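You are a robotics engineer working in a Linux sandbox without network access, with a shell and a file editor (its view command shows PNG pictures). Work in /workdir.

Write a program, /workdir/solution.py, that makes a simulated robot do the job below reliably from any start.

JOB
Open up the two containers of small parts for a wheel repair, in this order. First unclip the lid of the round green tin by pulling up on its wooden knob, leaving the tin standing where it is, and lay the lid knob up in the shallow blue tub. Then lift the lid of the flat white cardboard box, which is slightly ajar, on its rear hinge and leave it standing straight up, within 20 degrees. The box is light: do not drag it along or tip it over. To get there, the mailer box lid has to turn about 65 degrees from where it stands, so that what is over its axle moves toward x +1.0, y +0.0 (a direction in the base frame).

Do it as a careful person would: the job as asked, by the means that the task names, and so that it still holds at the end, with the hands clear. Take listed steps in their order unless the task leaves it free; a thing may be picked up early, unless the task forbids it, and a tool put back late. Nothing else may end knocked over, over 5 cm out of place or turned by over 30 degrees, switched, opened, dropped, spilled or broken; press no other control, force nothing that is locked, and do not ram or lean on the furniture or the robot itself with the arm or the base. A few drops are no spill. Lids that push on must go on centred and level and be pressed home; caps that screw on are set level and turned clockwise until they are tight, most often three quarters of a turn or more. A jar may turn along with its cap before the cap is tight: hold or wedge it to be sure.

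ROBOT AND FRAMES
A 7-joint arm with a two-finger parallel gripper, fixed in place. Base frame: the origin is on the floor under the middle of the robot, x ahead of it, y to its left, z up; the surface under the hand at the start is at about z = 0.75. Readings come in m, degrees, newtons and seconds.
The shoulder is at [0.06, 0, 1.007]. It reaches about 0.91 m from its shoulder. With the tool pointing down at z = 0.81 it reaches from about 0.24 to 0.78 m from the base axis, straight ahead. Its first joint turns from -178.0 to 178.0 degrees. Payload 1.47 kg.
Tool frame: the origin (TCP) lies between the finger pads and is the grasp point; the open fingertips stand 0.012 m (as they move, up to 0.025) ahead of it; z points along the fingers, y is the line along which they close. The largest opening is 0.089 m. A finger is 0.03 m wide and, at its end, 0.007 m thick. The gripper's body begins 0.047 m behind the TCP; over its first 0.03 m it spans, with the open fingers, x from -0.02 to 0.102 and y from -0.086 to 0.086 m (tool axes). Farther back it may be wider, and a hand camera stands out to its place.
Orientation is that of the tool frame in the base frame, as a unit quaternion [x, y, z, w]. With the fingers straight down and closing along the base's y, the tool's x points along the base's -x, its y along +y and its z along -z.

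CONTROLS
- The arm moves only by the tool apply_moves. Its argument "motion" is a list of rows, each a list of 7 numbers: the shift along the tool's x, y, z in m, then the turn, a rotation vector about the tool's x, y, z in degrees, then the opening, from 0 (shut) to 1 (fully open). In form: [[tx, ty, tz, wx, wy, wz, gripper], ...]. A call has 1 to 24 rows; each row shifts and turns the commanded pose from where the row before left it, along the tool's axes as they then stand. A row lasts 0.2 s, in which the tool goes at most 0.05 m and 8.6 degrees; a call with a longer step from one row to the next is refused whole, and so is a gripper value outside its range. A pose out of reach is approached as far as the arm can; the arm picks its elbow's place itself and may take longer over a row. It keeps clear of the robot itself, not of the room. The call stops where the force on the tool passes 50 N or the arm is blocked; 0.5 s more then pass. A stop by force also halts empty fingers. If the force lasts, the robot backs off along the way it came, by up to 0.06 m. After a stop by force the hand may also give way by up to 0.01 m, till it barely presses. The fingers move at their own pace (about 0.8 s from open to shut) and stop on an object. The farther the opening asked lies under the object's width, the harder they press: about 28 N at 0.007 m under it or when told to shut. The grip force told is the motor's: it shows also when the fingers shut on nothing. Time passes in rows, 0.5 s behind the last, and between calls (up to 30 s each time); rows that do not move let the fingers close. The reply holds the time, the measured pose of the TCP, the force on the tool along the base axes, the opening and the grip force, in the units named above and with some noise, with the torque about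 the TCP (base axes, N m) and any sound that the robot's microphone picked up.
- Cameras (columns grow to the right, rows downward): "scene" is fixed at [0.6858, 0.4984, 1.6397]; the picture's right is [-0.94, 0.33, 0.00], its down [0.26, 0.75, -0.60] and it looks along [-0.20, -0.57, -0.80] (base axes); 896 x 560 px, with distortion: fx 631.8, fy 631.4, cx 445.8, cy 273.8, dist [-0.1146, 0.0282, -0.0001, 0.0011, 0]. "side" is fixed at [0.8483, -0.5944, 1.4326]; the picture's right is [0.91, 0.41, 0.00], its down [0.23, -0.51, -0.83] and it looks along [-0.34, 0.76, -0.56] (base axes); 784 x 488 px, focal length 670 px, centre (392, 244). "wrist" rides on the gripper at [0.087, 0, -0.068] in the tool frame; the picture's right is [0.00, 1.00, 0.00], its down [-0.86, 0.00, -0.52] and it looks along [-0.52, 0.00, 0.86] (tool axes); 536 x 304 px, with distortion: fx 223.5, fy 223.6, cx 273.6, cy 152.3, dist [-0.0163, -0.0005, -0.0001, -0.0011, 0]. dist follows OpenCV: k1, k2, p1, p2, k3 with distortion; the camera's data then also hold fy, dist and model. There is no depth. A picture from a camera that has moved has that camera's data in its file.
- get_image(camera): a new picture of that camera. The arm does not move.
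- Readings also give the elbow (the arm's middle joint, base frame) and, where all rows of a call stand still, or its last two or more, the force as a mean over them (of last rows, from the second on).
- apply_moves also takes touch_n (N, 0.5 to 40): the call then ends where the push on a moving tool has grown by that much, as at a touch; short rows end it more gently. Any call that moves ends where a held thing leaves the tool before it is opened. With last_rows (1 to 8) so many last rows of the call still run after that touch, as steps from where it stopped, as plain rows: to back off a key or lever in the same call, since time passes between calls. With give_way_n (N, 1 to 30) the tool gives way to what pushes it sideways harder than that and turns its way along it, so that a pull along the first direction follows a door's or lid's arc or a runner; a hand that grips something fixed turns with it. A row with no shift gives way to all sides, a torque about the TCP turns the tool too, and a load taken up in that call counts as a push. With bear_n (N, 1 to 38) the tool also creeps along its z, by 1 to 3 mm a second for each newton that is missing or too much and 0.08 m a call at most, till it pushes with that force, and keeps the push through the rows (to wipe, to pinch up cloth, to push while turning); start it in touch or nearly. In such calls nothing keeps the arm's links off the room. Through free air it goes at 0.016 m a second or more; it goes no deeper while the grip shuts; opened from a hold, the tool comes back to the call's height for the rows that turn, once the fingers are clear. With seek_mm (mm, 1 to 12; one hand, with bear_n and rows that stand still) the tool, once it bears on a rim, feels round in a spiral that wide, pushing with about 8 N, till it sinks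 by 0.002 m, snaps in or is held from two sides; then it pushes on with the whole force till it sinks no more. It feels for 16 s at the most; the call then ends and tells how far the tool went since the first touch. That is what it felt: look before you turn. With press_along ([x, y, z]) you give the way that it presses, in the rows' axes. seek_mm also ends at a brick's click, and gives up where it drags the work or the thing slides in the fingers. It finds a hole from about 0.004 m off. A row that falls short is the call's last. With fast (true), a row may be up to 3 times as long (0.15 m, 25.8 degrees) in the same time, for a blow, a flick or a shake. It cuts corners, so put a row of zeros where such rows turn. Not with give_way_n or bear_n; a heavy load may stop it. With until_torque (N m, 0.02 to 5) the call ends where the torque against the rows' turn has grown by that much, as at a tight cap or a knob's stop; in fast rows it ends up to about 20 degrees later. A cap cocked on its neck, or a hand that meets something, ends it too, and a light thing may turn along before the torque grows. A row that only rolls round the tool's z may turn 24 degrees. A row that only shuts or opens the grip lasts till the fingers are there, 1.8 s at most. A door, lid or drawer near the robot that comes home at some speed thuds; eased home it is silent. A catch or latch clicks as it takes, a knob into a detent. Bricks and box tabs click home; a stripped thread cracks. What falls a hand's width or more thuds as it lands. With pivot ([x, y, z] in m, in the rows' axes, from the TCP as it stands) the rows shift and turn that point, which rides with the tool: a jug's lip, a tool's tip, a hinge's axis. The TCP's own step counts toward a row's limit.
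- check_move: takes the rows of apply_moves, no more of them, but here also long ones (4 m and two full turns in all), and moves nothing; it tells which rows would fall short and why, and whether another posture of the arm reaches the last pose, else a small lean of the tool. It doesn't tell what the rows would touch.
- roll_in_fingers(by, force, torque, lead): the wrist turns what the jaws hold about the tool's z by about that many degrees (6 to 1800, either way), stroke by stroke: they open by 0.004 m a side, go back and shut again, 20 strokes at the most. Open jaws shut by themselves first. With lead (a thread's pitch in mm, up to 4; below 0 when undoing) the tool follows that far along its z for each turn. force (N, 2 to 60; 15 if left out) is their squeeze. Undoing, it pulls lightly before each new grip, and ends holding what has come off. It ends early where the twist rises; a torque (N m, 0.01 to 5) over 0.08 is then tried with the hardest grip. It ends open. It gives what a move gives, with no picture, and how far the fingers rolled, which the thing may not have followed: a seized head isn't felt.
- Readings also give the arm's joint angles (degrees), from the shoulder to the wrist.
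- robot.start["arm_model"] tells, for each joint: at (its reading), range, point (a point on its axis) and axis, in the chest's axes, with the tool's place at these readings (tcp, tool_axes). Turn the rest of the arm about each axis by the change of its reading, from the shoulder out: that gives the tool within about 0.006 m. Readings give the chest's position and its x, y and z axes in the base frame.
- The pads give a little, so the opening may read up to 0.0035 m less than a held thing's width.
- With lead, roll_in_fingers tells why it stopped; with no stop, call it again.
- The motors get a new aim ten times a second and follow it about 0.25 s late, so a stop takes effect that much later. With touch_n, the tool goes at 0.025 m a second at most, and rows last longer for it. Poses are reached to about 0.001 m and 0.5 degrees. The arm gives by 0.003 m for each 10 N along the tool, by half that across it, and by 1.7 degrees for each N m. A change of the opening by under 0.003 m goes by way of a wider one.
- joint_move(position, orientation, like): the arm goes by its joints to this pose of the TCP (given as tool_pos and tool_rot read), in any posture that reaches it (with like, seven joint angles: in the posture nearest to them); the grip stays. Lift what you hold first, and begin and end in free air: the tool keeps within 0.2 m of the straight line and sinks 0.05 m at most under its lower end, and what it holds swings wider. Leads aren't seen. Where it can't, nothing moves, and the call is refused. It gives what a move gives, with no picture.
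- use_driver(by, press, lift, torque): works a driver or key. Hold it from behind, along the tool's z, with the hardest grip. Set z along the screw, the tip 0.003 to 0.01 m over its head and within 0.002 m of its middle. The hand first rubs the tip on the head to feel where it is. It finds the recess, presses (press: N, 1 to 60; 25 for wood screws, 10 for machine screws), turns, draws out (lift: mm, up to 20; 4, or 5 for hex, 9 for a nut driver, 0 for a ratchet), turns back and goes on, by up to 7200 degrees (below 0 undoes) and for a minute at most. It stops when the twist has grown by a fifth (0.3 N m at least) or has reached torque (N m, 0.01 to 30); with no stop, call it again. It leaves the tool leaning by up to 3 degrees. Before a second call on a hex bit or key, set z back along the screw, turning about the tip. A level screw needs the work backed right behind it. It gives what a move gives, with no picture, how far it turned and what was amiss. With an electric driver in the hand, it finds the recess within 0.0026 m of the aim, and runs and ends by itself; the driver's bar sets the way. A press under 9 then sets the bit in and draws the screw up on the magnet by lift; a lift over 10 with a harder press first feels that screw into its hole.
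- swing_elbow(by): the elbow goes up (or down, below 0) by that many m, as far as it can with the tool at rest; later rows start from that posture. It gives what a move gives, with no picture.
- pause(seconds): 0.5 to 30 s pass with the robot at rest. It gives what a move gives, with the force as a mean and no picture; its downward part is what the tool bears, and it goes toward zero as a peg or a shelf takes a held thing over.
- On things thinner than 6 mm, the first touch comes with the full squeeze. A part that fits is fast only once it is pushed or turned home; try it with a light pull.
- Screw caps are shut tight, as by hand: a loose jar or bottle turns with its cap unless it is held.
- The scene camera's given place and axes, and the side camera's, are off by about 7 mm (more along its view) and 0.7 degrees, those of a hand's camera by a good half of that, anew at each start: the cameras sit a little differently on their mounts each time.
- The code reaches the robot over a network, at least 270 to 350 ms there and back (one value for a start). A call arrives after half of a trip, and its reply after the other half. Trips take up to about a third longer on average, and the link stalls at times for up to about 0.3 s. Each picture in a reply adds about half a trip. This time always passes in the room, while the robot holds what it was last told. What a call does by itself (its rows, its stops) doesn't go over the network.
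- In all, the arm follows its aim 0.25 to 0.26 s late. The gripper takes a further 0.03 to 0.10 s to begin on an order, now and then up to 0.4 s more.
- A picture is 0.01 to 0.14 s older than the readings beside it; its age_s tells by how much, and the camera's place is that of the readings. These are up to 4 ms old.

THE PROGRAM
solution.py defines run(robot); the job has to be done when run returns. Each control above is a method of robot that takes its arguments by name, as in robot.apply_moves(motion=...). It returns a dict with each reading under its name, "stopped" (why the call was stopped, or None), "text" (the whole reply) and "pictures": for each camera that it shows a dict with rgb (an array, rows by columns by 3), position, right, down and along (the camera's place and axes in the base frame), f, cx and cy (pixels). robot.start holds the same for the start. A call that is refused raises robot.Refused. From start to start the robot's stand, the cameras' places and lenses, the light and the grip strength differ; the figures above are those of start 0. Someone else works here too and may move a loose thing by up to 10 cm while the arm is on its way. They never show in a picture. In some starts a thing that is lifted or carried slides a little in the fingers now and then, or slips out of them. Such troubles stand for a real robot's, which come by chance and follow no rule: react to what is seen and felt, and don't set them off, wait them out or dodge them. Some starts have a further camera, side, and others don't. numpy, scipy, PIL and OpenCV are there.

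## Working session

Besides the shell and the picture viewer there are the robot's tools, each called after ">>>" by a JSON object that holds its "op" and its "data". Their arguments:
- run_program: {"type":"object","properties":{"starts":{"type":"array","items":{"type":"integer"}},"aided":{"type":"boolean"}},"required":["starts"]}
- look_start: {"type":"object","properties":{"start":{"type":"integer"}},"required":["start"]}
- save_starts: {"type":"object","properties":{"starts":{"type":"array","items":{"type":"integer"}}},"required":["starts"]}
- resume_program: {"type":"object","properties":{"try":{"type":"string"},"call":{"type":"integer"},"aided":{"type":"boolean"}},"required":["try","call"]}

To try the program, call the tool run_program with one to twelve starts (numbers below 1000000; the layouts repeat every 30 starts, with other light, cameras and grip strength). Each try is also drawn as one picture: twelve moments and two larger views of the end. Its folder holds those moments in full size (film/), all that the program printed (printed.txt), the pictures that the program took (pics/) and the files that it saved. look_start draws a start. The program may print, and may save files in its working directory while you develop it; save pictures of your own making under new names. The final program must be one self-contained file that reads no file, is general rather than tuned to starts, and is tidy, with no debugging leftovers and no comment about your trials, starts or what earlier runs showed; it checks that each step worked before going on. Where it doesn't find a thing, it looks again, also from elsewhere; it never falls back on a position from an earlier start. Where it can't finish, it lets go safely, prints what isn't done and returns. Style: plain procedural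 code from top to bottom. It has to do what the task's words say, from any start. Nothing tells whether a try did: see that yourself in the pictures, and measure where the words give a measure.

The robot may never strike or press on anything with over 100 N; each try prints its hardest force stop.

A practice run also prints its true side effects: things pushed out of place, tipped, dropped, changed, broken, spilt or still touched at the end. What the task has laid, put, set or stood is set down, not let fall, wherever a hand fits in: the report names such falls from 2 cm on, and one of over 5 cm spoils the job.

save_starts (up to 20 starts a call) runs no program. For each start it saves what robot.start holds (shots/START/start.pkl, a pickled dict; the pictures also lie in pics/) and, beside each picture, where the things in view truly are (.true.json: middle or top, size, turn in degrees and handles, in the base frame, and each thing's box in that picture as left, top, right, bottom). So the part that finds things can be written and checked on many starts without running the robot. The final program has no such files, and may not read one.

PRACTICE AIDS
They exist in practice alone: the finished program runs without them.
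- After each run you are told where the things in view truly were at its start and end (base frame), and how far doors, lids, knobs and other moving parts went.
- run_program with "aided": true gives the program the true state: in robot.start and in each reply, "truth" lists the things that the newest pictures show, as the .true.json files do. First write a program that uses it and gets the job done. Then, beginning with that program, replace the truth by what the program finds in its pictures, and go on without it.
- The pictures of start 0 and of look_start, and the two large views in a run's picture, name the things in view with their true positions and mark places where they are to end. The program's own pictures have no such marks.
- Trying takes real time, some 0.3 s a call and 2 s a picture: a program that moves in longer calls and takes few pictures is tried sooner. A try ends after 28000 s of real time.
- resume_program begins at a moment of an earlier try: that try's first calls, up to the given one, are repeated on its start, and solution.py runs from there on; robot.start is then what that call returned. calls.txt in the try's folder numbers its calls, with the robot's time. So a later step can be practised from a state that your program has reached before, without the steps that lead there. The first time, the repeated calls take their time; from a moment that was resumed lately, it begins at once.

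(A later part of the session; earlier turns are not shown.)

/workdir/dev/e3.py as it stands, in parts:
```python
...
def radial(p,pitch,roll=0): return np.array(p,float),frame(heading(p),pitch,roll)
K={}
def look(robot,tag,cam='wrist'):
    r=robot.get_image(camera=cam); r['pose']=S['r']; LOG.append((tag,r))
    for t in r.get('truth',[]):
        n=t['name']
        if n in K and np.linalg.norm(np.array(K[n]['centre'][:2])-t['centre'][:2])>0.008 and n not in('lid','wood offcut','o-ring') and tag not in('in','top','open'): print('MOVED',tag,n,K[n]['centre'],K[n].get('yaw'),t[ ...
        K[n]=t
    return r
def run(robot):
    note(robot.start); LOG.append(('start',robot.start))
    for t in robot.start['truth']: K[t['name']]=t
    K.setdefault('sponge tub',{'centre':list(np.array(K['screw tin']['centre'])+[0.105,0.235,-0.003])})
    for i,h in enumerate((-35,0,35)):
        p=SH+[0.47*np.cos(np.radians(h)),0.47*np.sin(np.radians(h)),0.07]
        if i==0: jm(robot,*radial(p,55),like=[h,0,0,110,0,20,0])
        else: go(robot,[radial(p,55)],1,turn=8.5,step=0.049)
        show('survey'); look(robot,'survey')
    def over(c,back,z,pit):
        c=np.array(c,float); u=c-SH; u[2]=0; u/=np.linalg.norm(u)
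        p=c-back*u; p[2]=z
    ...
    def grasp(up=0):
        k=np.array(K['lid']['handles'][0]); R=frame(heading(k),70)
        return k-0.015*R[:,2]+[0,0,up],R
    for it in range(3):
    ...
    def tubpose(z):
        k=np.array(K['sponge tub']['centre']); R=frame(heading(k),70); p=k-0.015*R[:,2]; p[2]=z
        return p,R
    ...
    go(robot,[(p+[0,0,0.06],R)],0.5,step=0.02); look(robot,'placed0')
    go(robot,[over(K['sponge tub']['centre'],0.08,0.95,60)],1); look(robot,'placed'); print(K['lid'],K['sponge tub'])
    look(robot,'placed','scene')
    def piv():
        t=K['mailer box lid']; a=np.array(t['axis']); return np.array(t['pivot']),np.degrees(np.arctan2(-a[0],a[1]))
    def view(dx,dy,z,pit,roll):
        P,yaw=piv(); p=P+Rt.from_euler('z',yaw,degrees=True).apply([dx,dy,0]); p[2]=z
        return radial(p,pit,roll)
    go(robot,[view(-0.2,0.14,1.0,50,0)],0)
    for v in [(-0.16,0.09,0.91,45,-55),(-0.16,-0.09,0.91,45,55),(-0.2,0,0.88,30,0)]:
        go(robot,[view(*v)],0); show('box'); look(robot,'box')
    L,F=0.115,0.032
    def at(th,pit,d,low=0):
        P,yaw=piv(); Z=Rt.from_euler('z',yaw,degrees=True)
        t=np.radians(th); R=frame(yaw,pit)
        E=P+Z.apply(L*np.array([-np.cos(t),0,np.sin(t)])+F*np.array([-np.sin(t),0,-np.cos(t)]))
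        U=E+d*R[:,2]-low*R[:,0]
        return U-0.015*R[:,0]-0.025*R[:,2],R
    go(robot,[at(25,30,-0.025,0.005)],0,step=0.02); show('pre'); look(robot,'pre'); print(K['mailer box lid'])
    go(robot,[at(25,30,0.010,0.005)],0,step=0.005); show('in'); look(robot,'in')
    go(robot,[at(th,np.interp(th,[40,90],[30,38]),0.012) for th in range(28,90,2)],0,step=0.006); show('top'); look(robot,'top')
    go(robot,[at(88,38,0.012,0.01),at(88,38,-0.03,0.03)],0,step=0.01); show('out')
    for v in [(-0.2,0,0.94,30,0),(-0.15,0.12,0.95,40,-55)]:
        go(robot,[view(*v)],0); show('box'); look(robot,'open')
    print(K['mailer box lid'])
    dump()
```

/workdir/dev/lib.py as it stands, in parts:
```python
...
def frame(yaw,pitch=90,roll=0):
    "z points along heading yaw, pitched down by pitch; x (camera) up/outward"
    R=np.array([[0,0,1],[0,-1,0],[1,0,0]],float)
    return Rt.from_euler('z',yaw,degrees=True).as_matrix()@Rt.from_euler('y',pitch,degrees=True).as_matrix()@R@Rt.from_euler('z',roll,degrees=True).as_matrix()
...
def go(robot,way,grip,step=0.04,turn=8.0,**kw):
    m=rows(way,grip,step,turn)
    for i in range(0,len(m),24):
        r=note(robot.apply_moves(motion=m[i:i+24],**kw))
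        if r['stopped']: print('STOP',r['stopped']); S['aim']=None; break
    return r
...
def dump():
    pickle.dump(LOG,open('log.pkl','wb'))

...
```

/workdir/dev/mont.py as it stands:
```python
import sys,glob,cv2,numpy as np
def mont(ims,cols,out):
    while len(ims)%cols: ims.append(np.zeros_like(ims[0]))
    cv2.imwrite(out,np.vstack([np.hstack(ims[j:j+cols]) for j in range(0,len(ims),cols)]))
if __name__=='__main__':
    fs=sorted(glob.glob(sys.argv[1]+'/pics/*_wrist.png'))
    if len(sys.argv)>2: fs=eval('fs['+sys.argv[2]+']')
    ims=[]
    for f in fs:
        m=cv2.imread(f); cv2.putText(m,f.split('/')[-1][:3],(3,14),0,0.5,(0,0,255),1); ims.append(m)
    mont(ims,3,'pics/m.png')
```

```bash
cd /workdir; cut -c1-190 runs/006_start2/printed.txt | head -14; python3 dev/mont.py runs/006_start2 1:
```

```text
survey t 3.6 [0.4449, -0.2698, 1.0767] F [0.1, 0.3, 0.2] w 0.0891 0.0 j [-12.4, -27.5, -20.6, 137.7, -17.9, 34.0, 12.9] [] {}
survey t 6.2 [0.5298, -0.001, 1.0765] F [0.2, 0.6, 0.2] w 0.0891 0.0 j [9.3, -26.1, -8.5, 138.1, -7.9, 33.0, 5.8] [] {}
survey t 8.8 [0.4441, 0.2684, 1.0778] F [-0.6, 0.8, 0.7] w 0.0891 0.0 j [33.2, -26.1, 1.6, 138.1, 1.3, 33.0, -1.0] [] {}
tub t 12.5 [0.4563, 0.5213, 0.9509] F [-0.3, -0.5, -0.1] w 0.0891 0.1 j [41.5, 19.2, 12.0, 107.5, -8.7, 23.9, 6.0] [] {}
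tin t 15.4 [0.3511, 0.2989, 0.951] F [0.0, 1.0, -0.4] w 0.0891 0.1 j [38.9, -26.2, 8.0, 157.0, 9.6, 19.2, -7.5] [] {}
tin t 17.5 [0.3959, 0.3466, 0.8784] F [0.4, -0.9, 0.4] w 0.0891 0.0 j [33.4, -0.5, 12.5, 141.2, -0.2, 19.4, 0.4] [] {}
down t 21.5 [0.3964, 0.3461, 0.8297] F [0.8, 0.5, -0.5] w 0.0491 0.1 j [33.8, 6.9, 11.3, 142.7, -6.0, 10.5, 4.6] [] {}
grip t 24.5 [0.3967, 0.3464, 0.8307] F [-0.8, 0.0, 4.1] w 0.0211 27.3 j [33.8, 6.8, 11.3, 142.7, -6.0, 10.5, 4.6] [] {}
pull t 27.5 [0.3963, 0.3461, 0.8608] F [0.4, 0.1, -0.6] w 0.0211 27.9 j [33.0, 2.0, 12.7, 142.0, -1.8, 16.0, 1.5] [] {'heard': 'pop'}
{'name': 'lid', 'centre': [0.4, 0.35, 0.827], 'size': [0.071, 0.071, 0.044], 'yaw': -90.0, 'tilt': 0, 'foot_top_z': [0.805, 0.849], 'handles': [[0.4, 0.35, 0.845]]} {'name': 'screw tin', 'ce
carry t 31.5 [0.5006, 0.5813, 0.8607] F [-0.1, 0.7, 0.1] w 0.0208 28.1 j [46.4, 44.5, 9.0, 77.5, -9.6, 38.7, 5.5] [] {}
{'name': 'lid', 'centre': [0.85, 0.66, 0.96], 'size': [0.032, 0.032, 0.013], 'yaw': -90.0, 'tilt': 0, 'foot_top_z': [0.953, 0.966]}
STOP stopped in row 4: the force on the tool changed by as much as was asked; the commanded pose now lies on the row's line, as far along as the tool got
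set t 40.0 [0.5012, 0.5803, 0.8135] F [-0.2, 0.3, 0.9] w 0.0208 28.0 j [46.6, 48.5, 8.3, 78.8, -10.4, 33.4, 6.0] [] {}
```

View /workdir/pics/m.png

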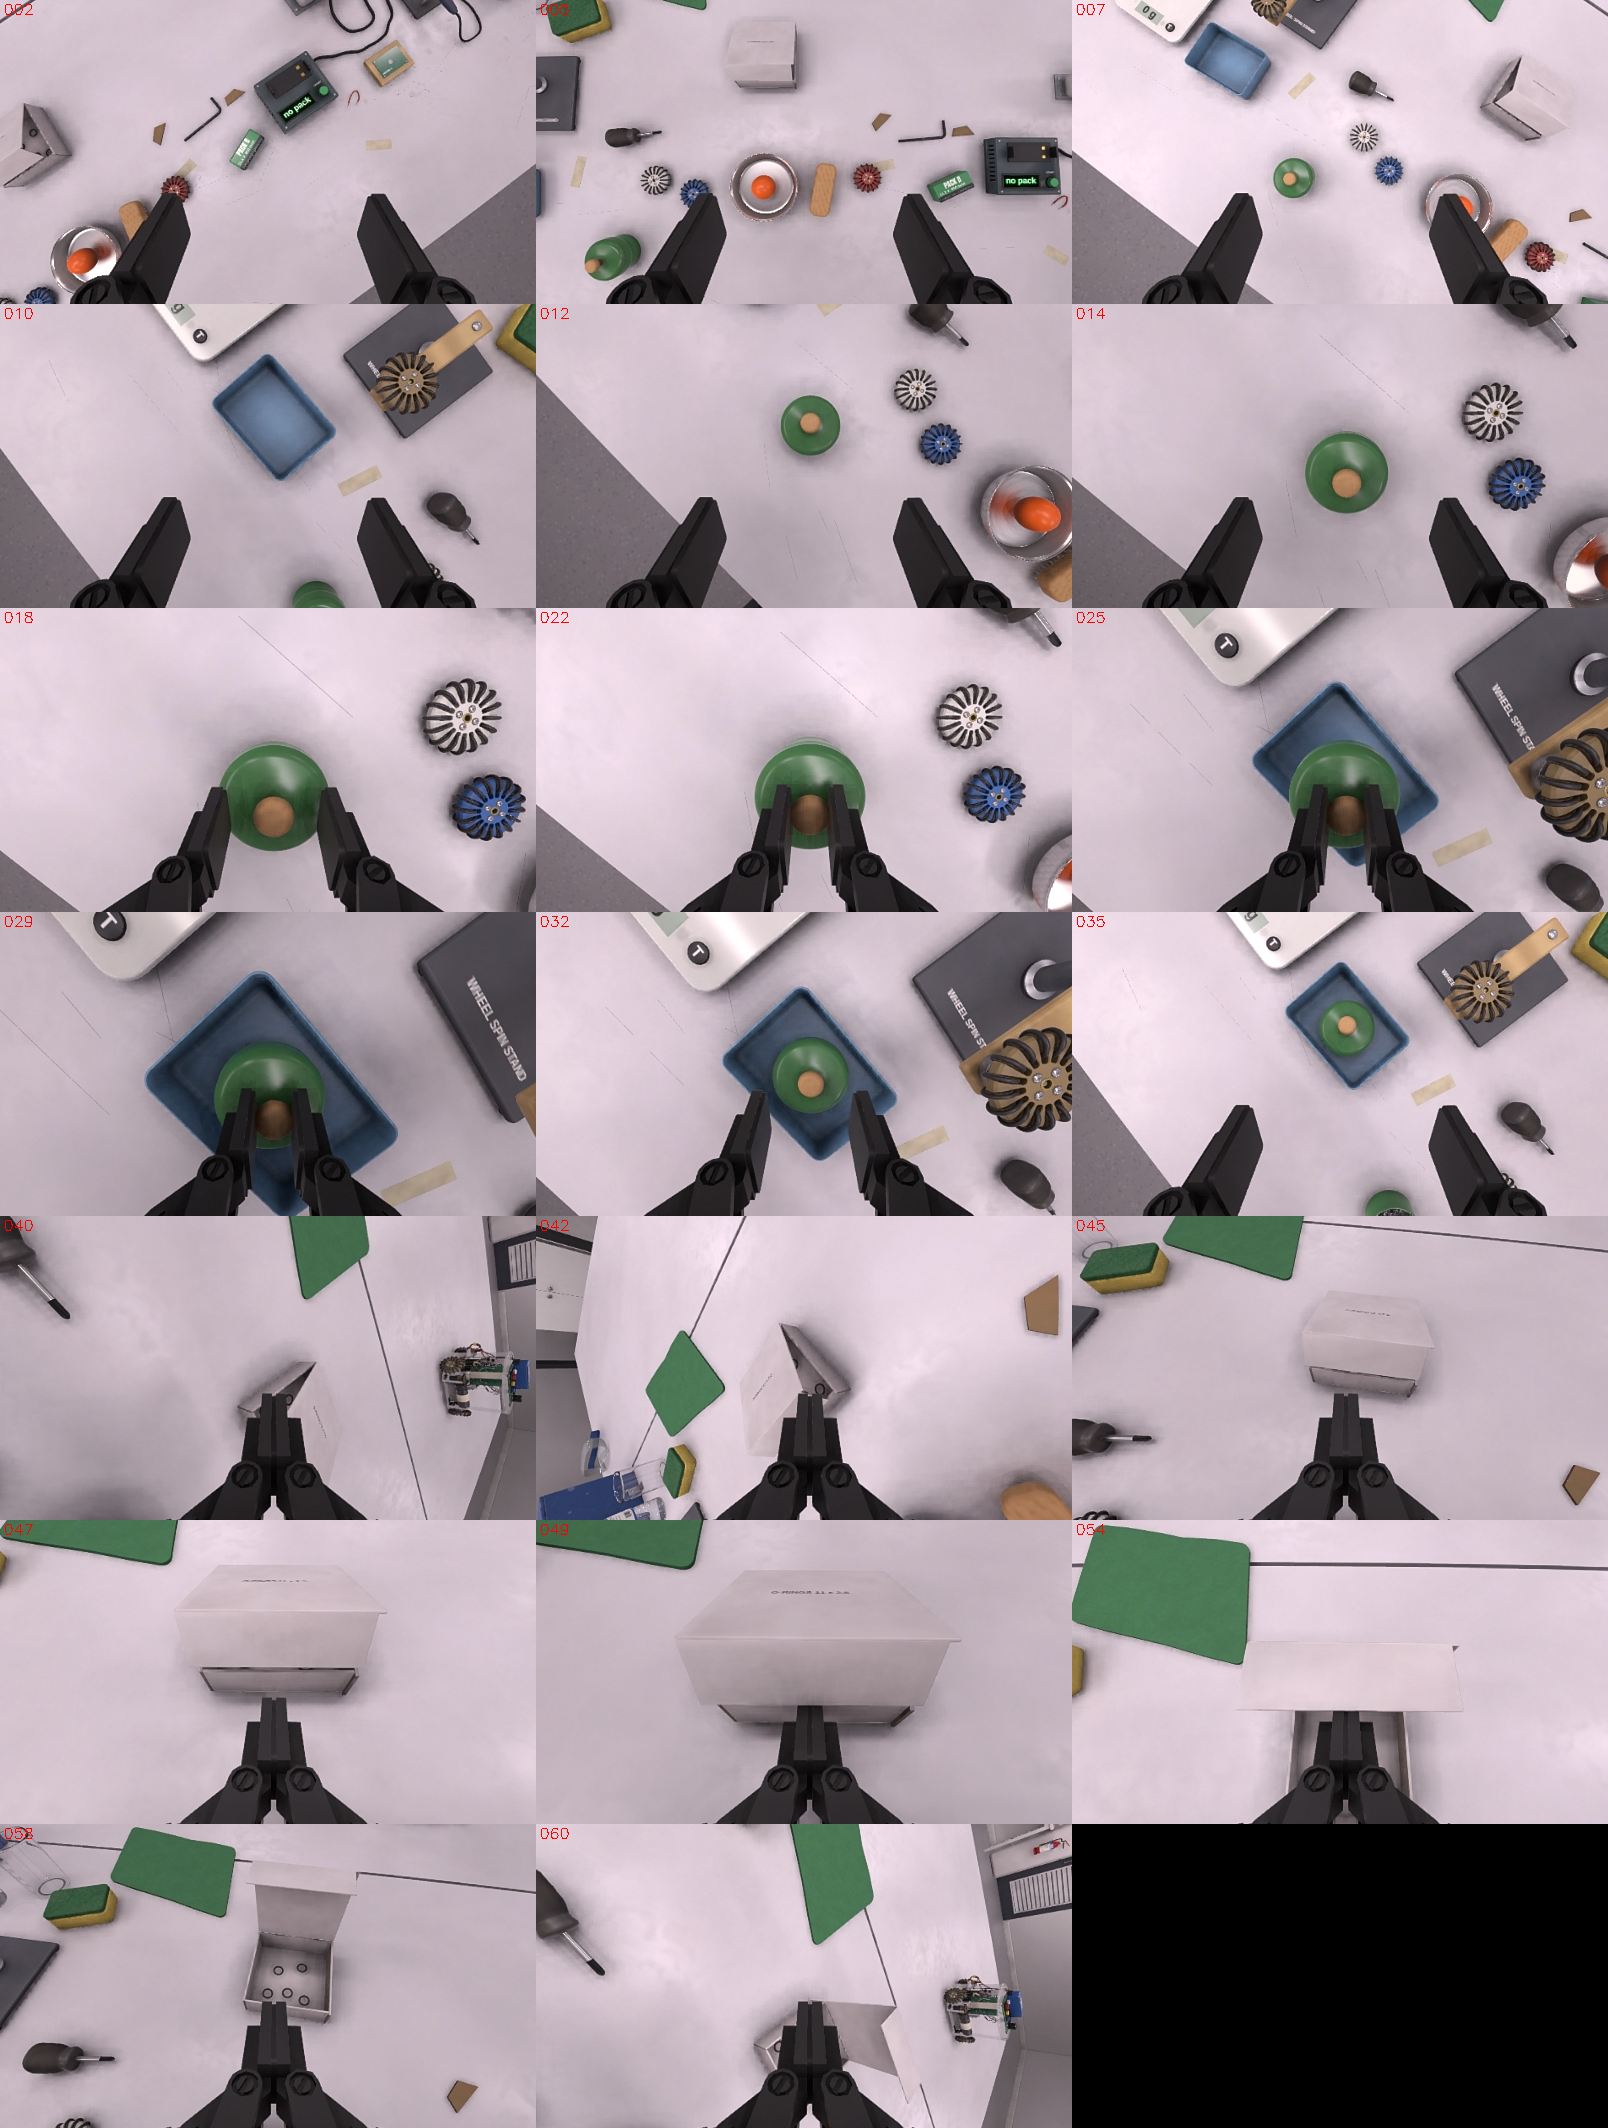

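```bash
cd /workdir; python3 -c "
import pickle
L=pickle.load(open('runs/006_start2/log.pkl','rb'))
for tag,r in L[6:14]:
    print(tag,r['pose']['tool_pos'],[(t['centre'],t['tilt'],t['foot_top_z']) for t in r['truth'] if t['name']=='lid' and t['size'][0]>0.05])
print(L[10][1]['pose']['text'])
"
python3 - <<'E'
s=open('dev/e3.py').read()
s=s.replace("        n=t['name']\n","        n=t['name']\n        if n=='lid' and t['size'][0]<0.05: continue\n")
s=s.replace("k-0.015*R[:,2]+[0,0,up]","k-0.017*R[:,2]+[0,0,up]").replace("p=k-0.015*R[:,2]","p=k-0.017*R[:,2]")
s=s.replace("[(-0.16,0.09,0.91,45,-55),(-0.16,-0.09,0.91,45,55),(-0.2,0,0.88,30,0)]","[(-0.19,0.14,0.90,35,0),(-0.19,-0.14,0.90,35,0),(-0.2,0,0.88,30,0)]")
s=s.replace("(-0.15,0.12,0.95,40,-55)","(-0.17,0.14,0.93,35,0)")
s=s.replace("        return radial(p,pit,roll)\n","        return p,frame(yaw,pit)\n")
s=s.replace("go(robot,[view(-0.2,0.14,1.0,50,0)],0)","go(robot,[radial(view(-0.25,0.14,1.0,50,0)[0],50)],0)")
s=s.replace("def run(robot):\n","import builtins\ndef print(*a): builtins.print(*a,file=open('out.txt','a'))\ndef run(robot):\n")
s=s.replace("    for t in robot.start['truth']: K[t['name']]=t","    for t in robot.start['truth']:\n        if not(t['name']=='lid' and t['size'][0]<0.05): K[t['name']]=t")
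s=s.replace("    dump()","").replace("def run(robot):","def run(robot):\n    try: run2(robot)\n    finally: dump()\ndef run2(robot):")
open('dev/e3.py','w').write(s)
E
cat dev/lib.py dev/e3.py > solution.py
```

```text
tin2 [0.3959, 0.3466, 0.8784] [([0.4, 0.35, 0.798], 0, [0.776, 0.82])]
tin3 [0.3964, 0.3461, 0.8297] [([0.4, 0.35, 0.798], 0, [0.776, 0.82])]
held [0.3963, 0.3461, 0.8608] [([0.4, 0.35, 0.827], 0, [0.805, 0.849])]
carry [0.5006, 0.5813, 0.8607] [([0.504, 0.586, 0.828], 3, [0.804, 0.851])]
set [0.5012, 0.5803, 0.8135] [([0.504, 0.587, 0.78], 7, [0.754, 0.806])]
placed0 [0.5002, 0.5799, 0.8726] [([0.505, 0.585, 0.776], 0, [0.754, 0.798])]
placed [0.4561, 0.5218, 0.9488] [([0.505, 0.585, 0.776], 0, [0.754, 0.798])]
placed [0.4561, 0.5218, 0.9488] [([0.505, 0.585, 0.776], 0, [0.754, 0.798])]
time: 40.0
tool_pos: [0.5012, 0.5803, 0.8135]
tool_rot: [0.883, 0.437, 0.156, -0.077]
ft_force: [-0.2, 0.3, 0.9]
torque: [-0.02, 0.02, 0.02]
gripper_width: 0.0208
finger_force: 28.0
joint angles: [46.6, 48.5, 8.3, 78.8, -10.4, 33.4, 6.0]
elbow: [0.2297, 0.1884, 1.16]
joints allow a turn about the tool's z of: [200.0, -200.0]
chest position: [-0.0, 0.0001, 1.0069]
chest axes: [[1.0, 0.0, 0.0], [0.0, 1.0, 0.0], [0.0, 0.0, 1.0]]
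stopped in row 4: the force on the tool changed by as much as was asked; the commanded pose now lies on the row's line, as far along as the tool got
```

>>> {"op": "run_program", "data": {"starts": [3,4,5,17,20,31,42,53], "aided": true}}

```text
start 3: the program ran to its end; ended at 81 s after 48 calls; force stops 0; side effects: none; picture: runs/007_start3/film.png
truly, at the start (base frame, m): screw tin middle [0.4, 0.3, 0.77], turned -90.0 degrees; mailer box lid middle [0.765, 0.031, 0.812], turned to 25.0 degrees (shut 0.0, open 170.0); lid middle [0.4, 0.3, 0.798], turned -90.0 degrees; brown spare wheel middle [0.61, 0.48, 0.857], turned -90.0 degrees; white spare wheel middle [0.535, 0.24, 0.758], turned -90.0 degrees; blue spare wheel middle [0.51, 0.165, 0.758], turned -90.0 degrees; stubby screwdriver middle [0.62, 0.28, 0.766], turned -80.0 degrees
truly, at the end (base frame, m): screw tin middle [0.4, 0.3, 0.77], turned -90.0 degrees; mailer box lid middle [0.826, 0.031, 0.855], turned to 89.1 degrees (shut 0.0, open 170.0); stubby screwdriver middle [0.62, 0.28, 0.766], turned -80.0 degrees; white spare wheel middle [0.535, 0.24, 0.758], turned -90.0 degrees; o-ring middle [0.746, 0.06, 0.753], turned -90.0 degrees; blue spare wheel middle [0.51, 0.165, 0.758], turned -90.0 degrees; o-ring middle [0.751, 0.032, 0.753], turned -90.0 degrees; orange ball middle [0.525, 0.03, 0.785], turned -90.0 degrees; mailer box middle [0.773, 0.031, 0.767], turned -90.0 degrees; o-ring middle [0.786, 0.05, 0.753], turned -90.0 degrees; o-ring middle [0.743, 0.007, 0.753], turned -90.0 degrees; parts dish middle [0.525, 0.03, 0.767], turned -90.0 degrees; o-ring middle [0.796, 0.015, 0.753], turned -90.0 degrees; brown spare wheel middle [0.61, 0.48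, 0.857], turned -90.0 degrees; stand arm middle [0.661, 0.48, 0.826], turned to 0.0 degrees (shut 0.0, open 90.0); wheel brush middle [0.52, -0.075, 0.767], turned -10.0 degrees
truly, parts that move: mailer box lid turns from 0 (shut) to 170 (open) degrees: 25 at the start, 25 to 89.1 on the way, 89.1 at the end; charger start button slides from 0 (shut) to 2 (open) mm: -0 at the start, -0 to -0 on the way, -0 at the end; stand arm turns from 0 (shut) to 90 (open) degrees: 0 at the start, 0 to 0 on the way, 0 at the end; bench scale tare button slides from 0 (shut) to 2 (open) mm: -0 at the start, -0 to -0 on the way, -0 at the end

start 4: the program ran to its end; ended at 80 s after 48 calls; force stops 0; side effects: none; picture: runs/007_start4/film.png
truly, at the start (base frame, m): screw tin middle [0.45, 0.25, 0.77], turned -90.0 degrees; mailer box lid middle [0.815, -0.019, 0.812], turned to 25.0 degrees (shut 0.0, open 170.0); lid middle [0.45, 0.25, 0.798], turned -90.0 degrees; brown spare wheel middle [0.66, 0.43, 0.857], turned -90.0 degrees; sponge tub middle [0.555, 0.485, 0.767], turned -86.0 degrees
truly, at the end (base frame, m): screw tin middle [0.45, 0.249, 0.77], turned -90.0 degrees; mailer box lid middle [0.876, -0.019, 0.855], turned to 90.3 degrees (shut 0.0, open 170.0); stubby screwdriver middle [0.67, 0.23, 0.766], turned -80.0 degrees; white spare wheel middle [0.585, 0.19, 0.758], turned -90.0 degrees; o-ring middle [0.796, 0.01, 0.753], turned -90.0 degrees; blue spare wheel middle [0.56, 0.115, 0.758], turned -90.0 degrees; o-ring middle [0.801, -0.018, 0.753], turned -90.0 degrees; orange ball middle [0.575, -0.02, 0.785], turned -90.0 degrees; mailer box middle [0.822, -0.019, 0.767], turned -90.0 degrees; o-ring middle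 [0.836, 0.0, 0.753], turned -90.0 degrees; o-ring middle [0.793, -0.043, 0.753], turned -90.0 degrees; parts dish middle [0.575, -0.02, 0.767], turned -90.0 degrees; o-ring middle [0.846, -0.035, 0.753], turned -90.0 degrees; brown spare wheel middle [0.66, 0.43, 0.857], turned -90.0 degrees; stand arm middle [0.711, 0.43, 0.826], turned to 0.0 degrees (shut 0.0, open 90.0); wheel brush middle [0.57, -0.125, 0.767], turned -10.0 degrees
truly, parts that move: mailer box lid turns from 0 (shut) to 170 (open) degrees: 25 at the start, 25 to 90.3 on the way, 90.3 at the end; charger start button slides from 0 (shut) to 2 (open) mm: -0 at the start, -0 to -0 on the way, -0 at the end; stand arm turns from 0 (shut) to 90 (open) degrees: 0 at the start, 0 to 0 on the way, 0 at the end; bench scale tare button slides from 0 (shut) to 2 (open) mm: -0 at the start, -0 to -0 on the way, -0 at the end

start 5: the program ran to its end; ended at 78 s after 48 calls; force stops 0; side effects: none; picture: runs/007_start5/film.png
truly, at the start (base frame, m): screw tin middle [0.45, 0.3, 0.77], turned -90.0 degrees; mailer box lid middle [0.815, 0.031, 0.812], turned to 25.0 degrees (shut 0.0, open 170.0); orange ball middle [0.575, 0.03, 0.785], turned -90.0 degrees; parts dish middle [0.575, 0.03, 0.767], turned -90.0 degrees; lid middle [0.45, 0.3, 0.798], turned -90.0 degrees; blue spare wheel middle [0.56, 0.165, 0.758], turned -90.0 degrees; wheel brush middle [0.57, -0.075, 0.767], turned -10.0 degrees; white spare wheel middle [0.585, 0.24, 0.758], turned -90.0 degrees; red spare wheel middle [0.59, -0.16, 0.758], turned -90.0 degrees
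truly, at the end (base frame, m): screw tin middle [0.45, 0.3, 0.77], turned -90.0 degrees; mailer box lid middle [0.877, 0.031, 0.855], turned to 90.2 degrees (shut 0.0, open 170.0); stubby screwdriver middle [0.67, 0.28, 0.766], turned -80.0 degrees; white spare wheel middle [0.585, 0.24, 0.758], turned -90.0 degrees; o-ring middle [0.796, 0.06, 0.753], turned -90.0 degrees; blue spare wheel middle [0.56, 0.165, 0.758], turned -90.0 degrees; o-ring middle [0.801, 0.032, 0.753], turned -90.0 degrees; orange ball middle [0.575, 0.03, 0.785], turned -90.0 degrees; mailer box middle [0.823, 0.031, 0.767], turned -90.0 degrees; o-ring middle [0.836, 0.05, 0.753], turned -90.0 degrees; o-ring middle [0.793, 0.007, 0.753], turned -90.0 degrees; parts dish middle [0.575, 0.03, 0.767], turned -90.0 degrees; o-ring middle [0.846, 0.015, 0.753], turned -90.0 degrees; brown spare wheel middle [0.66, 0.48, 0.857], turned -90.0 degrees; stand arm middle [0.711, 0.48, 0.826], turned to 0.0 degrees (shut 0.0, open 90.0); wheel brush middle [0.57, -0.075, 0.767], turned -10.0 degrees
truly, parts that move: mailer box lid turns from 0 (shut) to 170 (open) degrees: 25 at the start, 25 to 90.2 on the way, 90.2 at the end; charger start button slides from 0 (shut) to 2 (open) mm: -0 at the start, -0 to -0 on the way, -0 at the end; stand arm turns from 0 (shut) to 90 (open) degrees: 0 at the start, 0 to 0 on the way, 0 at the end; bench scale tare button slides from 0 (shut) to 2 (open) mm: -0 at the start, -0 to -0 on the way, -0 at the end

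start 17: the program ran to its end; ended at 77 s after 48 calls; force stops 0; side effects: none; picture: runs/007_start17/film.png
truly, at the start (base frame, m): screw tin middle [0.45, 0.3, 0.77], turned -90.0 degrees; mailer box lid middle [0.815, 0.031, 0.812], turned to 25.0 degrees (shut 0.0, open 170.0); wheel brush middle [0.57, -0.075, 0.767], turned -10.0 degrees; red spare wheel middle [0.59, -0.16, 0.758], turned -90.0 degrees; spare battery pack middle [0.575, -0.315, 0.763], turned -66.0 degrees
truly, at the end (base frame, m): screw tin middle [0.449, 0.301, 0.77], turned -90.0 degrees; mailer box lid middle [0.877, 0.031, 0.855], turned to 89.8 degrees (shut 0.0, open 170.0); stubby screwdriver middle [0.67, 0.28, 0.766], turned -80.0 degrees; white spare wheel middle [0.585, 0.24, 0.758], turned -90.0 degrees; o-ring middle [0.797, 0.06, 0.753], turned -90.0 degrees; blue spare wheel middle [0.56, 0.165, 0.758], turned -90.0 degrees; o-ring middle [0.802, 0.032, 0.753], turned -90.0 degrees; orange ball middle [0.575, 0.03, 0.785], turned -90.0 degrees; mailer box middle [0.823, 0.031, 0.767], turned -90.0 degrees; o-ring middle [0.837, 0.05, 0.753], turned -90.0 degrees; o-ring middle [0.794, 0.007, 0.753], turned -90.0 degrees; parts dish middle [0.575, 0.03, 0.767], turned -90.0 degrees; o-ring middle [0.847, 0.015, 0.753], turned -90.0 degrees; wheel brush middle [0.57, -0.075, 0.767], turned -10.0 degrees; sponge middle [0.905, 0.405, 0.766]; spin stand middle [0.755, 0.48, 0.785], turned -90.0 degrees
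truly, parts that move: mailer box lid turns from 0 (shut) to 170 (open) degrees: 25 at the start, 25 to 89.8 on the way, 89.8 at the end; charger start button slides from 0 (shut) to 2 (open) mm: -0 at the start, -0 to -0 on the way, -0 at the end; stand arm turns from 0 (shut) to 90 (open) degrees: 0 at the start, 0 to 0 on the way, 0 at the end; bench scale tare button slides from 0 (shut) to 2 (open) mm: -0 at the start, -0 to -0 on the way, -0 at the end

start 20: the program ran to its end; ended at 82 s after 48 calls; force stops 0; side effects: none; picture: runs/007_start20/film.png
truly, at the start (base frame, m): screw tin middle [0.45, 0.25, 0.77], turned -90.0 degrees; mailer box lid middle [0.815, -0.019, 0.812], turned to 25.0 degrees (shut 0.0, open 170.0); wheel brush middle [0.57, -0.125, 0.767], turned -10.0 degrees; red spare wheel middle [0.59, -0.21, 0.758], turned -90.0 degrees; spare battery pack middle [0.575, -0.365, 0.763], turned -66.0 degrees; orange ball middle [0.575, -0.02, 0.785], turned -90.0 degrees; parts dish middle [0.575, -0.02, 0.767], turned -90.0 degrees
truly, at the end (base frame, m): screw tin middle [0.449, 0.249, 0.77], turned -90.0 degrees; mailer box lid middle [0.878, -0.019, 0.855], turned to 90.3 degrees (shut 0.0, open 170.0); stubby screwdriver middle [0.67, 0.23, 0.766], turned -80.0 degrees; white spare wheel middle [0.585, 0.19, 0.758], turned -90.0 degrees; o-ring middle [0.797, 0.01, 0.753], turned -90.0 degrees; blue spare wheel middle [0.56, 0.115, 0.758], turned -90.0 degrees; o-ring middle [0.802, -0.018, 0.753], turned -90.0 degrees; orange ball middle [0.575, -0.02, 0.785], turned -90.0 degrees; mailer box middle [0.823, -0.019, 0.767], turned -90.0 degrees; o-ring middle [0.837, 0.0, 0.753], turned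 -90.0 degrees; o-ring middle [0.794, -0.043, 0.753], turned -90.0 degrees; parts dish middle [0.575, -0.02, 0.767], turned -90.0 degrees; o-ring middle [0.847, -0.035, 0.753], turned -90.0 degrees; brown spare wheel middle [0.66, 0.43, 0.857], turned -90.0 degrees; stand arm middle [0.711, 0.43, 0.826], turned to 0.0 degrees (shut 0.0, open 90.0); wheel brush middle [0.57, -0.125, 0.767], turned -10.0 degrees
truly, parts that move: mailer box lid turns from 0 (shut) to 170 (open) degrees: 25 at the start, 25 to 90.3 on the way, 90.3 at the end; charger start button slides from 0 (shut) to 2 (open) mm: -0 at the start, -0 to -0 on the way, -0 at the end; stand arm turns from 0 (shut) to 90 (open) degrees: 0 at the start, 0 to 0 on the way, 0 at the end; bench scale tare button slides from 0 (shut) to 2 (open) mm: -0 at the start, -0 to -0 on the way, -0 at the end

start 31: the program ran to its end; ended at 76 s after 48 calls; force stops 0; side effects: none; picture: runs/007_start31/film.png
truly, at the start (base frame, m): screw tin middle [0.45, 0.3, 0.77], turned -90.0 degrees; mailer box lid middle [0.815, 0.031, 0.812], turned to 25.0 degrees (shut 0.0, open 170.0); wheel brush middle [0.57, -0.075, 0.767], turned -10.0 degrees; orange ball middle [0.575, 0.03, 0.785], turned -90.0 degrees; red spare wheel middle [0.59, -0.16, 0.758], turned -90.0 degrees; parts dish middle [0.575, 0.03, 0.767], turned -90.0 degrees; spare battery pack middle [0.575, -0.315, 0.763], turned -66.0 degrees
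truly, at the end (base frame, m): screw tin middle [0.45, 0.3, 0.77], turned -90.0 degrees; mailer box lid middle [0.876, 0.031, 0.855], turned to 89.6 degrees (shut 0.0, open 170.0); stubby screwdriver middle [0.67, 0.28, 0.766], turned -80.0 degrees; white spare wheel middle [0.585, 0.24, 0.758], turned -90.0 degrees; o-ring middle [0.796, 0.06, 0.753], turned -90.0 degrees; blue spare wheel middle [0.56, 0.165, 0.758], turned -90.0 degrees; o-ring middle [0.801, 0.032, 0.753], turned -90.0 degrees; orange ball middle [0.575, 0.03, 0.785], turned -90.0 degrees; mailer box middle [0.823, 0.031, 0.767], turned -90.0 degrees; o-ring middle [0.836, 0.05, 0.753], turned -90.0 degrees; o-ring middle [0.793, 0.007, 0.753], turned -90.0 degrees; parts dish middle [0.575, 0.03, 0.767], turned -90.0 degrees; o-ring middle [0.846, 0.015, 0.753], turned -90.0 degrees; brown spare wheel middle [0.66, 0.48, 0.857], turned -90.0 degrees; stand arm middle [0.711, 0.48, 0.826], turned to 0.0 degrees (shut 0.0, open 90.0); wheel brush middle [0.57, -0.075, 0.767], turned -10.0 degrees
truly, parts that move: mailer box lid turns from 0 (shut) to 170 (open) degrees: 25 at the start, 25 to 89.6 on the way, 89.6 at the end; charger start button slides from 0 (shut) to 2 (open) mm: -0 at the start, -0 to -0 on the way, -0 at the end; stand arm turns from 0 (shut) to 90 (open) degrees: 0 at the start, 0 to 0 on the way, 0 at the end; bench scale tare button slides from 0 (shut) to 2 (open) mm: -0 at the start, -0 to -0 on the way, -0 at the end

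start 42: the program ran to its end; ended at 81 s after 48 calls; force stops 0; side effects: none; picture: runs/007_start42/film.png
truly, at the start (base frame, m): screw tin middle [0.45, 0.25, 0.77], turned -90.0 degrees; mailer box lid middle [0.815, -0.019, 0.812], turned to 25.0 degrees (shut 0.0, open 170.0); orange ball middle [0.575, -0.02, 0.785], turned -90.0 degrees; wheel brush middle [0.57, -0.125, 0.767], turned -10.0 degrees; parts dish middle [0.575, -0.02, 0.767], turned -90.0 degrees; blue spare wheel middle [0.56, 0.115, 0.758], turned -90.0 degrees
truly, at the end (base frame, m): screw tin middle [0.45, 0.25, 0.77], turned -90.0 degrees; mailer box lid middle [0.876, -0.019, 0.855], turned to 88.8 degrees (shut 0.0, open 170.0); stubby screwdriver middle [0.67, 0.23, 0.766], turned -80.0 degrees; white spare wheel middle [0.585, 0.19, 0.758], turned -90.0 degrees; o-ring middle [0.797, 0.01, 0.753], turned -90.0 degrees; blue spare wheel middle [0.56, 0.115, 0.758], turned -90.0 degrees; orange ball middle [0.575, -0.02, 0.785], turned -90.0 degrees; o-ring middle [0.802, -0.018, 0.753], turned -90.0 degrees; mailer box middle [0.823, -0.019, 0.767], turned -90.0 degrees; o-ring middle [0.837, 0.0, 0.753], turned -90.0 degrees; o-ring middle [0.794, -0.043, 0.753], turned -90.0 degrees; parts dish middle [0.575, -0.02, 0.767], turned -90.0 degrees; o-ring middle [0.847, -0.035, 0.753], turned -90.0 degrees; brown spare wheel middle [0.66, 0.43, 0.857], turned -90.0 degrees; stand arm middle [0.711, 0.43, 0.826], turned to 0.0 degrees (shut 0.0, open 90.0); sponge middle [0.905, 0.355, 0.766]
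truly, parts that move: mailer box lid turns from 0 (shut) to 170 (open) degrees: 25 at the start, 25 to 88.8 on the way, 88.8 at the end; charger start button slides from 0 (shut) to 2 (open) mm: -0 at the start, -0 to -0 on the way, -0 at the end; stand arm turns from 0 (shut) to 90 (open) degrees: 0 at the start, 0 to 0 on the way, 0 at the end; bench scale tare button slides from 0 (shut) to 2 (open) mm: -0 at the start, -0 to -0 on the way, -0 at the end

start 53: the program ran to its end; ended at 76 s after 48 calls; force stops 0; side effects: none; picture: runs/007_start53/film.png
truly, at the start (base frame, m): screw tin middle [0.4, 0.3, 0.77], turned -90.0 degrees; mailer box lid middle [0.765, 0.031, 0.812], turned to 25.0 degrees (shut 0.0, open 170.0); lid middle [0.4, 0.3, 0.798], turned -90.0 degrees; white spare wheel middle [0.535, 0.24, 0.758], turned -90.0 degrees; blue spare wheel middle [0.51, 0.165, 0.758], turned -90.0 degrees; stubby screwdriver middle [0.62, 0.28, 0.766], turned -80.0 degrees; orange ball middle [0.525, 0.03, 0.785], turned -90.0 degrees; brown spare wheel middle [0.61, 0.48, 0.857], turned -90.0 degrees; parts dish middle [0.525, 0.03, 0.767], turned -90.0 degrees; stand arm middle [0.661, 0.48, 0.826], turned to 0.0 degrees (shut 0.0, open 90.0); sponge tub middle [0.505, 0.535, 0.767], turned -86.0 degrees; wheel brush middle [0.52, -0.075, 0.767], turned -10.0 degrees
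truly, at the end (base frame, m): screw tin middle [0.4, 0.3, 0.77], turned -90.0 degrees; mailer box lid middle [0.777, 0.032, 0.805], turned to 18.7 degrees (shut 0.0, open 170.0); stubby screwdriver middle [0.62, 0.28, 0.766], turned -80.0 degrees; o-ring middle [0.759, 0.061, 0.753], turned -90.0 degrees; white spare wheel middle [0.535, 0.24, 0.758], turned -90.0 degrees; blue spare wheel middle [0.51, 0.165, 0.758], turned -90.0 degrees; mailer box middle [0.785, 0.031, 0.767], turned -90.0 degrees; orange ball middle [0.525, 0.03, 0.785], turned -90.0 degrees; parts dish middle [0.525, 0.03, 0.767], turned -90.0 degrees; brown spare wheel middle [0.61, 0.48, 0.857], turned -90.0 degrees; stand arm middle [0.661, 0.48, 0.826], turned to 0.0 degrees (shut 0.0, open 90.0); wheel brush middle [0.52, -0.075, 0.767], turned -10.0 degrees; sponge middle [0.855, 0.405, 0.766]; spin stand middle [0.705, 0.48, 0.785], turned -90.0 degrees; red spare wheel middle [0.54, -0.16, 0.758], turned -90.0 degrees; felt mat middle [1.006, 0.301, 0.752]
truly, parts that move: mailer box lid turns from 0 (shut) to 170 (open) degrees: 25 at the start, 18.7 to 25 on the way, 18.7 at the end; stand arm turns from 0 (shut) to 90 (open) degrees: 0 at the start, 0 to 0 on the way, 0 at the end; charger start button slides from 0 (shut) to 2 (open) mm: -0 at the start, -0 to -0 on the way, -0 at the end; bench scale tare button slides from 0 (shut) to 2 (open) mm: -0 at the start, -0 to -0 on the way, -0 at the end
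```

```bash
cd /workdir; grep -H -E 'MOVED|STOP' runs/007*/out.txt | cut -c1-120; grep -v '^{' runs/007_start53/out.txt | cut -c1-170 | tail -19; grep -h -E '^(pre|in|grip|set) ' runs/007*/out.txt | cut -c1-150 | sort -s -k1,1; python3 dev/mont.py runs/007_start53 -9:
```

```text
runs/007_start17/out.txt:STOP stopped in row 5: the force on the tool changed by as much as was asked; the commanded pos
runs/007_start20/out.txt:STOP stopped in row 5: the force on the tool changed by as much as was asked; the commanded pos
runs/007_start3/out.txt:STOP stopped in row 6: the force on the tool changed by as much as was asked; the commanded pose
runs/007_start31/out.txt:STOP stopped in row 6: the force on the tool changed by as much as was asked; the commanded pos
runs/007_start4/out.txt:STOP stopped in row 5: the force on the tool changed by as much as was asked; the commanded pose
runs/007_start42/out.txt:STOP stopped in row 5: the force on the tool changed by as much as was asked; the commanded pos
runs/007_start5/out.txt:STOP stopped in row 6: the force on the tool changed by as much as was asked; the commanded pose
runs/007_start53/out.txt:STOP stopped in row 5: the force on the tool changed by as much as was asked; the commanded pos
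tub t 11.8 [0.4538, 0.473, 0.9503] F [0.1, 0.2, 0.7] w 0.089 0.0 j [39.4, 12.2, 11.1, 117.4, -5.9, 20.7, 4.2] [] {}
tin t 14.7 [0.3474, 0.2524, 0.9501] F [-0.5, -1.0, 0.3] w 0.089 0.1 j [38.3, -34.6, 3.7, 162.9, 5.2, 21.6, -3.8] [] {}
tin t 16.8 [0.3951, 0.2965, 0.8801] F [-0.7, -0.9, -0.5] w 0.089 0.1 j [35.5, -7.1, 6.3, 148.3, 2.0, 18.7, -1.3] [] {}
down t 20.5 [0.3952, 0.296, 0.8315] F [0.1, -0.3, -0.4] w 0.0488 0.2 j [34.8, 0.9, 6.6, 150.2, -0.4, 8.7, 0.4] [] {}
grip t 22.4 [0.3952, 0.296, 0.8315] F [0.1, 0.1, 0.7] w 0.0208 27.7 j [34.8, 0.9, 6.6, 150.1, -0.4, 8.7, 0.4] [] {'heard': 'pop'}
pull t 25.4 [0.3957, 0.2959, 0.8629] F [-1.0, -0.1, 0.6] w 0.0208 28.2 j [34.9, -4.5, 6.7, 149.1, 1.7, 15.1, -1.2] [] {}
carry t 29.2 [0.5006, 0.53, 0.863] F [0.7, 0.0, 0.7] w 0.0208 28.1 j [42.8, 36.1, 8.9, 91.5, -8.8, 32.9, 5.4] [] {}
STOP stopped in row 5: the force on the tool changed by as much as was asked; the commanded pose now lies on the row's line, as far along as the tool got
set t 37.2 [0.5014, 0.531, 0.809] F [0.4, 0.5, 0.4] w 0.0208 27.4 j [43.5, 41.3, 7.8, 92.3, -10.0, 26.7, 6.4] [] {}
open t 39.1 [0.5014, 0.531, 0.809] F [0.5, 0.3, -0.6] w 0.0445 0.0 j [43.5, 41.3, 7.8, 92.2, -10.0, 26.8, 6.4] [] {}
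box t 48.4 [0.6391, 0.1741, 0.9027] F [0.0, 0.3, 0.4] w 0.0 22.6 j [9.8, 15.3, 7.0, 120.3, -122.6, 17.6, 131.8] [] {}
box t 52.1 [0.6382, -0.105, 0.9012] F [0.5, -0.1, 0.0] w 0.0 22.2 j [-65.3, 25.4, 53.5, 116.3, -175.0, 4.6, 150.0] [] {}
box t 54.2 [0.629, 0.034, 0.8807] F [-0.5, 0.1, 0.4] w 0.0 21.9 j [-58.0, 24.0, 60.8, 130.2, -154.8, 26.5, 139.0] [] {}
pre t 57.1 [0.658, 0.0341, 0.8154] F [-0.1, 0.0, -1.0] w 0.0 22.7 j [-49.9, 39.9, 52.7, 124.6, -159.8, 34.8, 133.9] [] {}
in t 60.0 [0.6884, 0.0337, 0.7977] F [0.5, 0.2, 0.4] w 0.0 22.6 j [-45.7, 46.3, 49.6, 117.4, -159.9, 34.4, 130.7] [] {}
top t 68.8 [0.78, 0.0348, 0.8982] F [0.9, -0.9, 0.2] w 0.0 22.6 j [-30.2, 41.3, 35.0, 94.4, -109.0, 12.4, 89.8] [] {}
out t 71.2 [0.7355, 0.0339, 0.9002] F [0.6, -0.8, -0.2] w 0.0 22.3 j [-34.7, 34.2, 37.5, 104.0, -117.3, 12.0, 100.3] [] {}
box t 72.8 [0.6433, 0.0338, 0.9428] F [0.7, 0.2, -0.2] w 0.0 22.7 j [-57.5, 15.1, 59.7, 124.2, -149.0, 14.8, 139.3] [] {}
box t 75.6 [0.6743, 0.1714, 0.9322] F [-0.3, 0.6, -0.2] w 0.0 22.9 j [-31.5, 25.0, 51.6, 116.3, -114.1, 27.7, 109.5] [] {}
grip t 23.1 [0.4455, 0.2965, 0.8318] F [0.0, -0.6, -0.1] w 0.0204 26.3 j [32.6, 7.0, 4.7, 142.1, -2.6, 10.9, 1.7] [] {}
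grip t 24.9 [0.446, 0.2478, 0.8322] F [0.0, 0.4, 1.9] w 0.0208 23.6 j [31.0, 2.6, 1.6, 147.9, 0.1, 9.3, -0.2] [] {}
grip t 24.5 [0.3956, 0.2961, 0.8318] F [-0.4, 0.0, -0.4] w 0.0207 19.9 j [35.2, 0.9, 6.2, 150.0, -0.3, 9.1, 0.1] [] {}
grip t 22.1 [0.4456, 0.2967, 0.831] F [0.0, 0.5, -0.5] w 0.0202 26.9 j [33.5, 7.1, 3.9, 142.2, -1.1, 10.6, 0.6] [] {'heard': 'pop'}
grip t 24.6 [0.4455, 0.2461, 0.8328] F [0.5, -0.8, -0.6] w 0.0207 27.3 j [32.1, 2.3, 0.5, 147.8, 1.2, 10.1, -1.3] [] {'heard': 'pop'}
grip t 24.8 [0.4447, 0.2459, 0.832] F [1.2, -1.3, 0.8] w 0.0208 27.1 j [29.5, 2.3, 3.1, 148.2, 0.6, 9.5, -0.8] [] {'heard': 'pop'}
grip t 23.9 [0.4461, 0.2971, 0.8315] F [0.3, 0.6, -0.5] w 0.0206 28.0 j [33.2, 7.2, 4.1, 141.9, -2.0, 11.0, 1.4] [] {}
grip t 22.4 [0.3952, 0.296, 0.8315] F [0.1, 0.1, 0.7] w 0.0208 27.7 j [34.8, 0.9, 6.6, 150.1, -0.4, 8.7, 0.4] [] {'heard': 'pop'}
in t 60.5 [0.739, 0.034, 0.7948] F [0.3, -0.3, -0.3] w 0.0 21.2 j [35.3, 59.4, -42.7, 113.2, -13.5, -45.0, 45.3] [] {}
in t 64.4 [0.7393, -0.0162, 0.7959] F [-0.6, 0.7, 0.3] w 0.0 17.4 j [23.1, 55.8, -34.9, 112.6, -17.3, -46.6, 37.6] [] {}
in t 64.4 [0.687, 0.0324, 0.7956] F [-0.2, 0.8, 1.0] w 0.0002 15.7 j [-46.6, 47.0, 50.2, 117.7, -160.5, 35.0, 130.5] [] {}
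in t 59.3 [0.74, 0.035, 0.7955] F [0.4, -0.6, 0.2] w 0.0 22.2 j [33.3, 57.8, -39.7, 113.1, -12.7, -44.4, 42.3] [] {}
in t 63.1 [0.7394, -0.0153, 0.796] F [0.6, -0.4, -0.3] w 0.0002 19.9 j [24.4, 56.6, -36.4, 112.5, -17.0, -47.0, 38.8] [] {}
in t 63.4 [0.7368, -0.0163, 0.7953] F [1.1, -0.8, -1.3] w 0.0002 22.9 j [26.4, 57.7, -39.4, 112.9, -18.2, -47.7, 42.2] [] {}
in t 61.9 [0.7401, 0.0335, 0.7945] F [0.3, 0.8, -0.4] w 0.0 22.6 j [33.2, 58.0, -40.2, 112.9, -13.9, -44.4, 43.0] [] {}
in t 60.0 [0.6884, 0.0337, 0.7977] F [0.5, 0.2, 0.4] w 0.0 22.6 j [-45.7, 46.3, 49.6, 117.4, -159.9, 34.4, 130.7] [] {}
pre t 57.7 [0.7095, 0.0344, 0.8121] F [0.0, -0.1, 0.8] w 0.0 21.2 j [39.3, 55.0, -45.2, 121.3, -13.7, -47.6, 44.5] [] {}
pre t 61.4 [0.7094, -0.0168, 0.8137] F [-0.1, 0.0, 0.0] w 0.0 17.5 j [25.0, 50.3, -35.8, 120.9, -17.1, -49.0, 35.0] [] {}
pre t 61.4 [0.6561, 0.0322, 0.8127] F [-0.4, -0.6, 0.1] w 0.0002 16.3 j [-50.9, 40.7, 53.4, 125.1, -160.4, 35.5, 133.6] [] {}
pre t 56.4 [0.71, 0.0349, 0.8133] F [-0.2, 0.4, -1.4] w 0.0 21.6 j [37.1, 53.1, -42.2, 121.4, -12.8, -47.1, 41.4] [] {}
pre t 60.1 [0.7097, -0.0145, 0.8135] F [-0.2, 0.0, 0.1] w 0.0002 19.8 j [27.1, 51.3, -37.9, 120.9, -16.9, -49.5, 36.9] [] {}
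pre t 60.4 [0.7062, -0.0162, 0.8141] F [0.1, -0.3, 0.6] w 0.0002 22.7 j [28.9, 52.2, -40.6, 121.4, -18.1, -50.3, 39.6] [] {}
pre t 59.0 [0.7097, 0.0337, 0.8118] F [-0.4, -0.8, -0.6] w 0.0 22.9 j [36.1, 52.6, -41.3, 121.4, -13.2, -46.8, 40.3] [] {}
pre t 57.1 [0.658, 0.0341, 0.8154] F [-0.1, 0.0, -1.0] w 0.0 22.7 j [-49.9, 39.9, 52.7, 124.6, -159.8, 34.8, 133.9] [] {}
set t 38.0 [0.5511, 0.5312, 0.8111] F [-0.2, 0.2, -0.2] w 0.0204 26.4 j [42.0, 47.3, 6.9, 81.1, -8.8, 31.9, 5.1] [] {}
set t 40.1 [0.5508, 0.4821, 0.8102] F [-0.6, -0.2, 0.2] w 0.0208 23.2 j [39.5, 40.8, 5.7, 92.8, -7.4, 26.8, 4.8] [] {}
set t 39.9 [0.5012, 0.531, 0.8097] F [0.4, 0.7, 0.5] w 0.0207 19.8 j [43.6, 41.4, 7.8, 91.9, -9.7, 27.4, 5.9] [] {}
set t 37.0 [0.5514, 0.5312, 0.8091] F [0.2, -0.3, 1.7] w 0.0202 26.3 j [42.6, 47.6, 6.2, 81.0, -7.8, 31.8, 4.7] [] {}
set t 39.9 [0.5498, 0.4817, 0.8109] F [-0.3, -0.2, 0.6] w 0.0207 27.8 j [40.1, 40.4, 5.1, 93.2, -6.5, 26.5, 4.3] [] {}
set t 39.8 [0.5513, 0.4818, 0.8116] F [-0.3, -0.6, 0.1] w 0.0204 28.2 j [40.2, 40.6, 4.9, 92.8, -6.1, 26.8, 3.7] [] {}
set t 38.9 [0.5511, 0.5324, 0.8091] F [1.2, -0.2, -0.2] w 0.0206 28.0 j [42.6, 47.6, 6.2, 80.9, -8.5, 31.7, 5.3] [] {}
set t 37.2 [0.5014, 0.531, 0.809] F [0.4, 0.5, 0.4] w 0.0208 27.4 j [43.5, 41.3, 7.8, 92.3, -10.0, 26.7, 6.4] [] {}
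```

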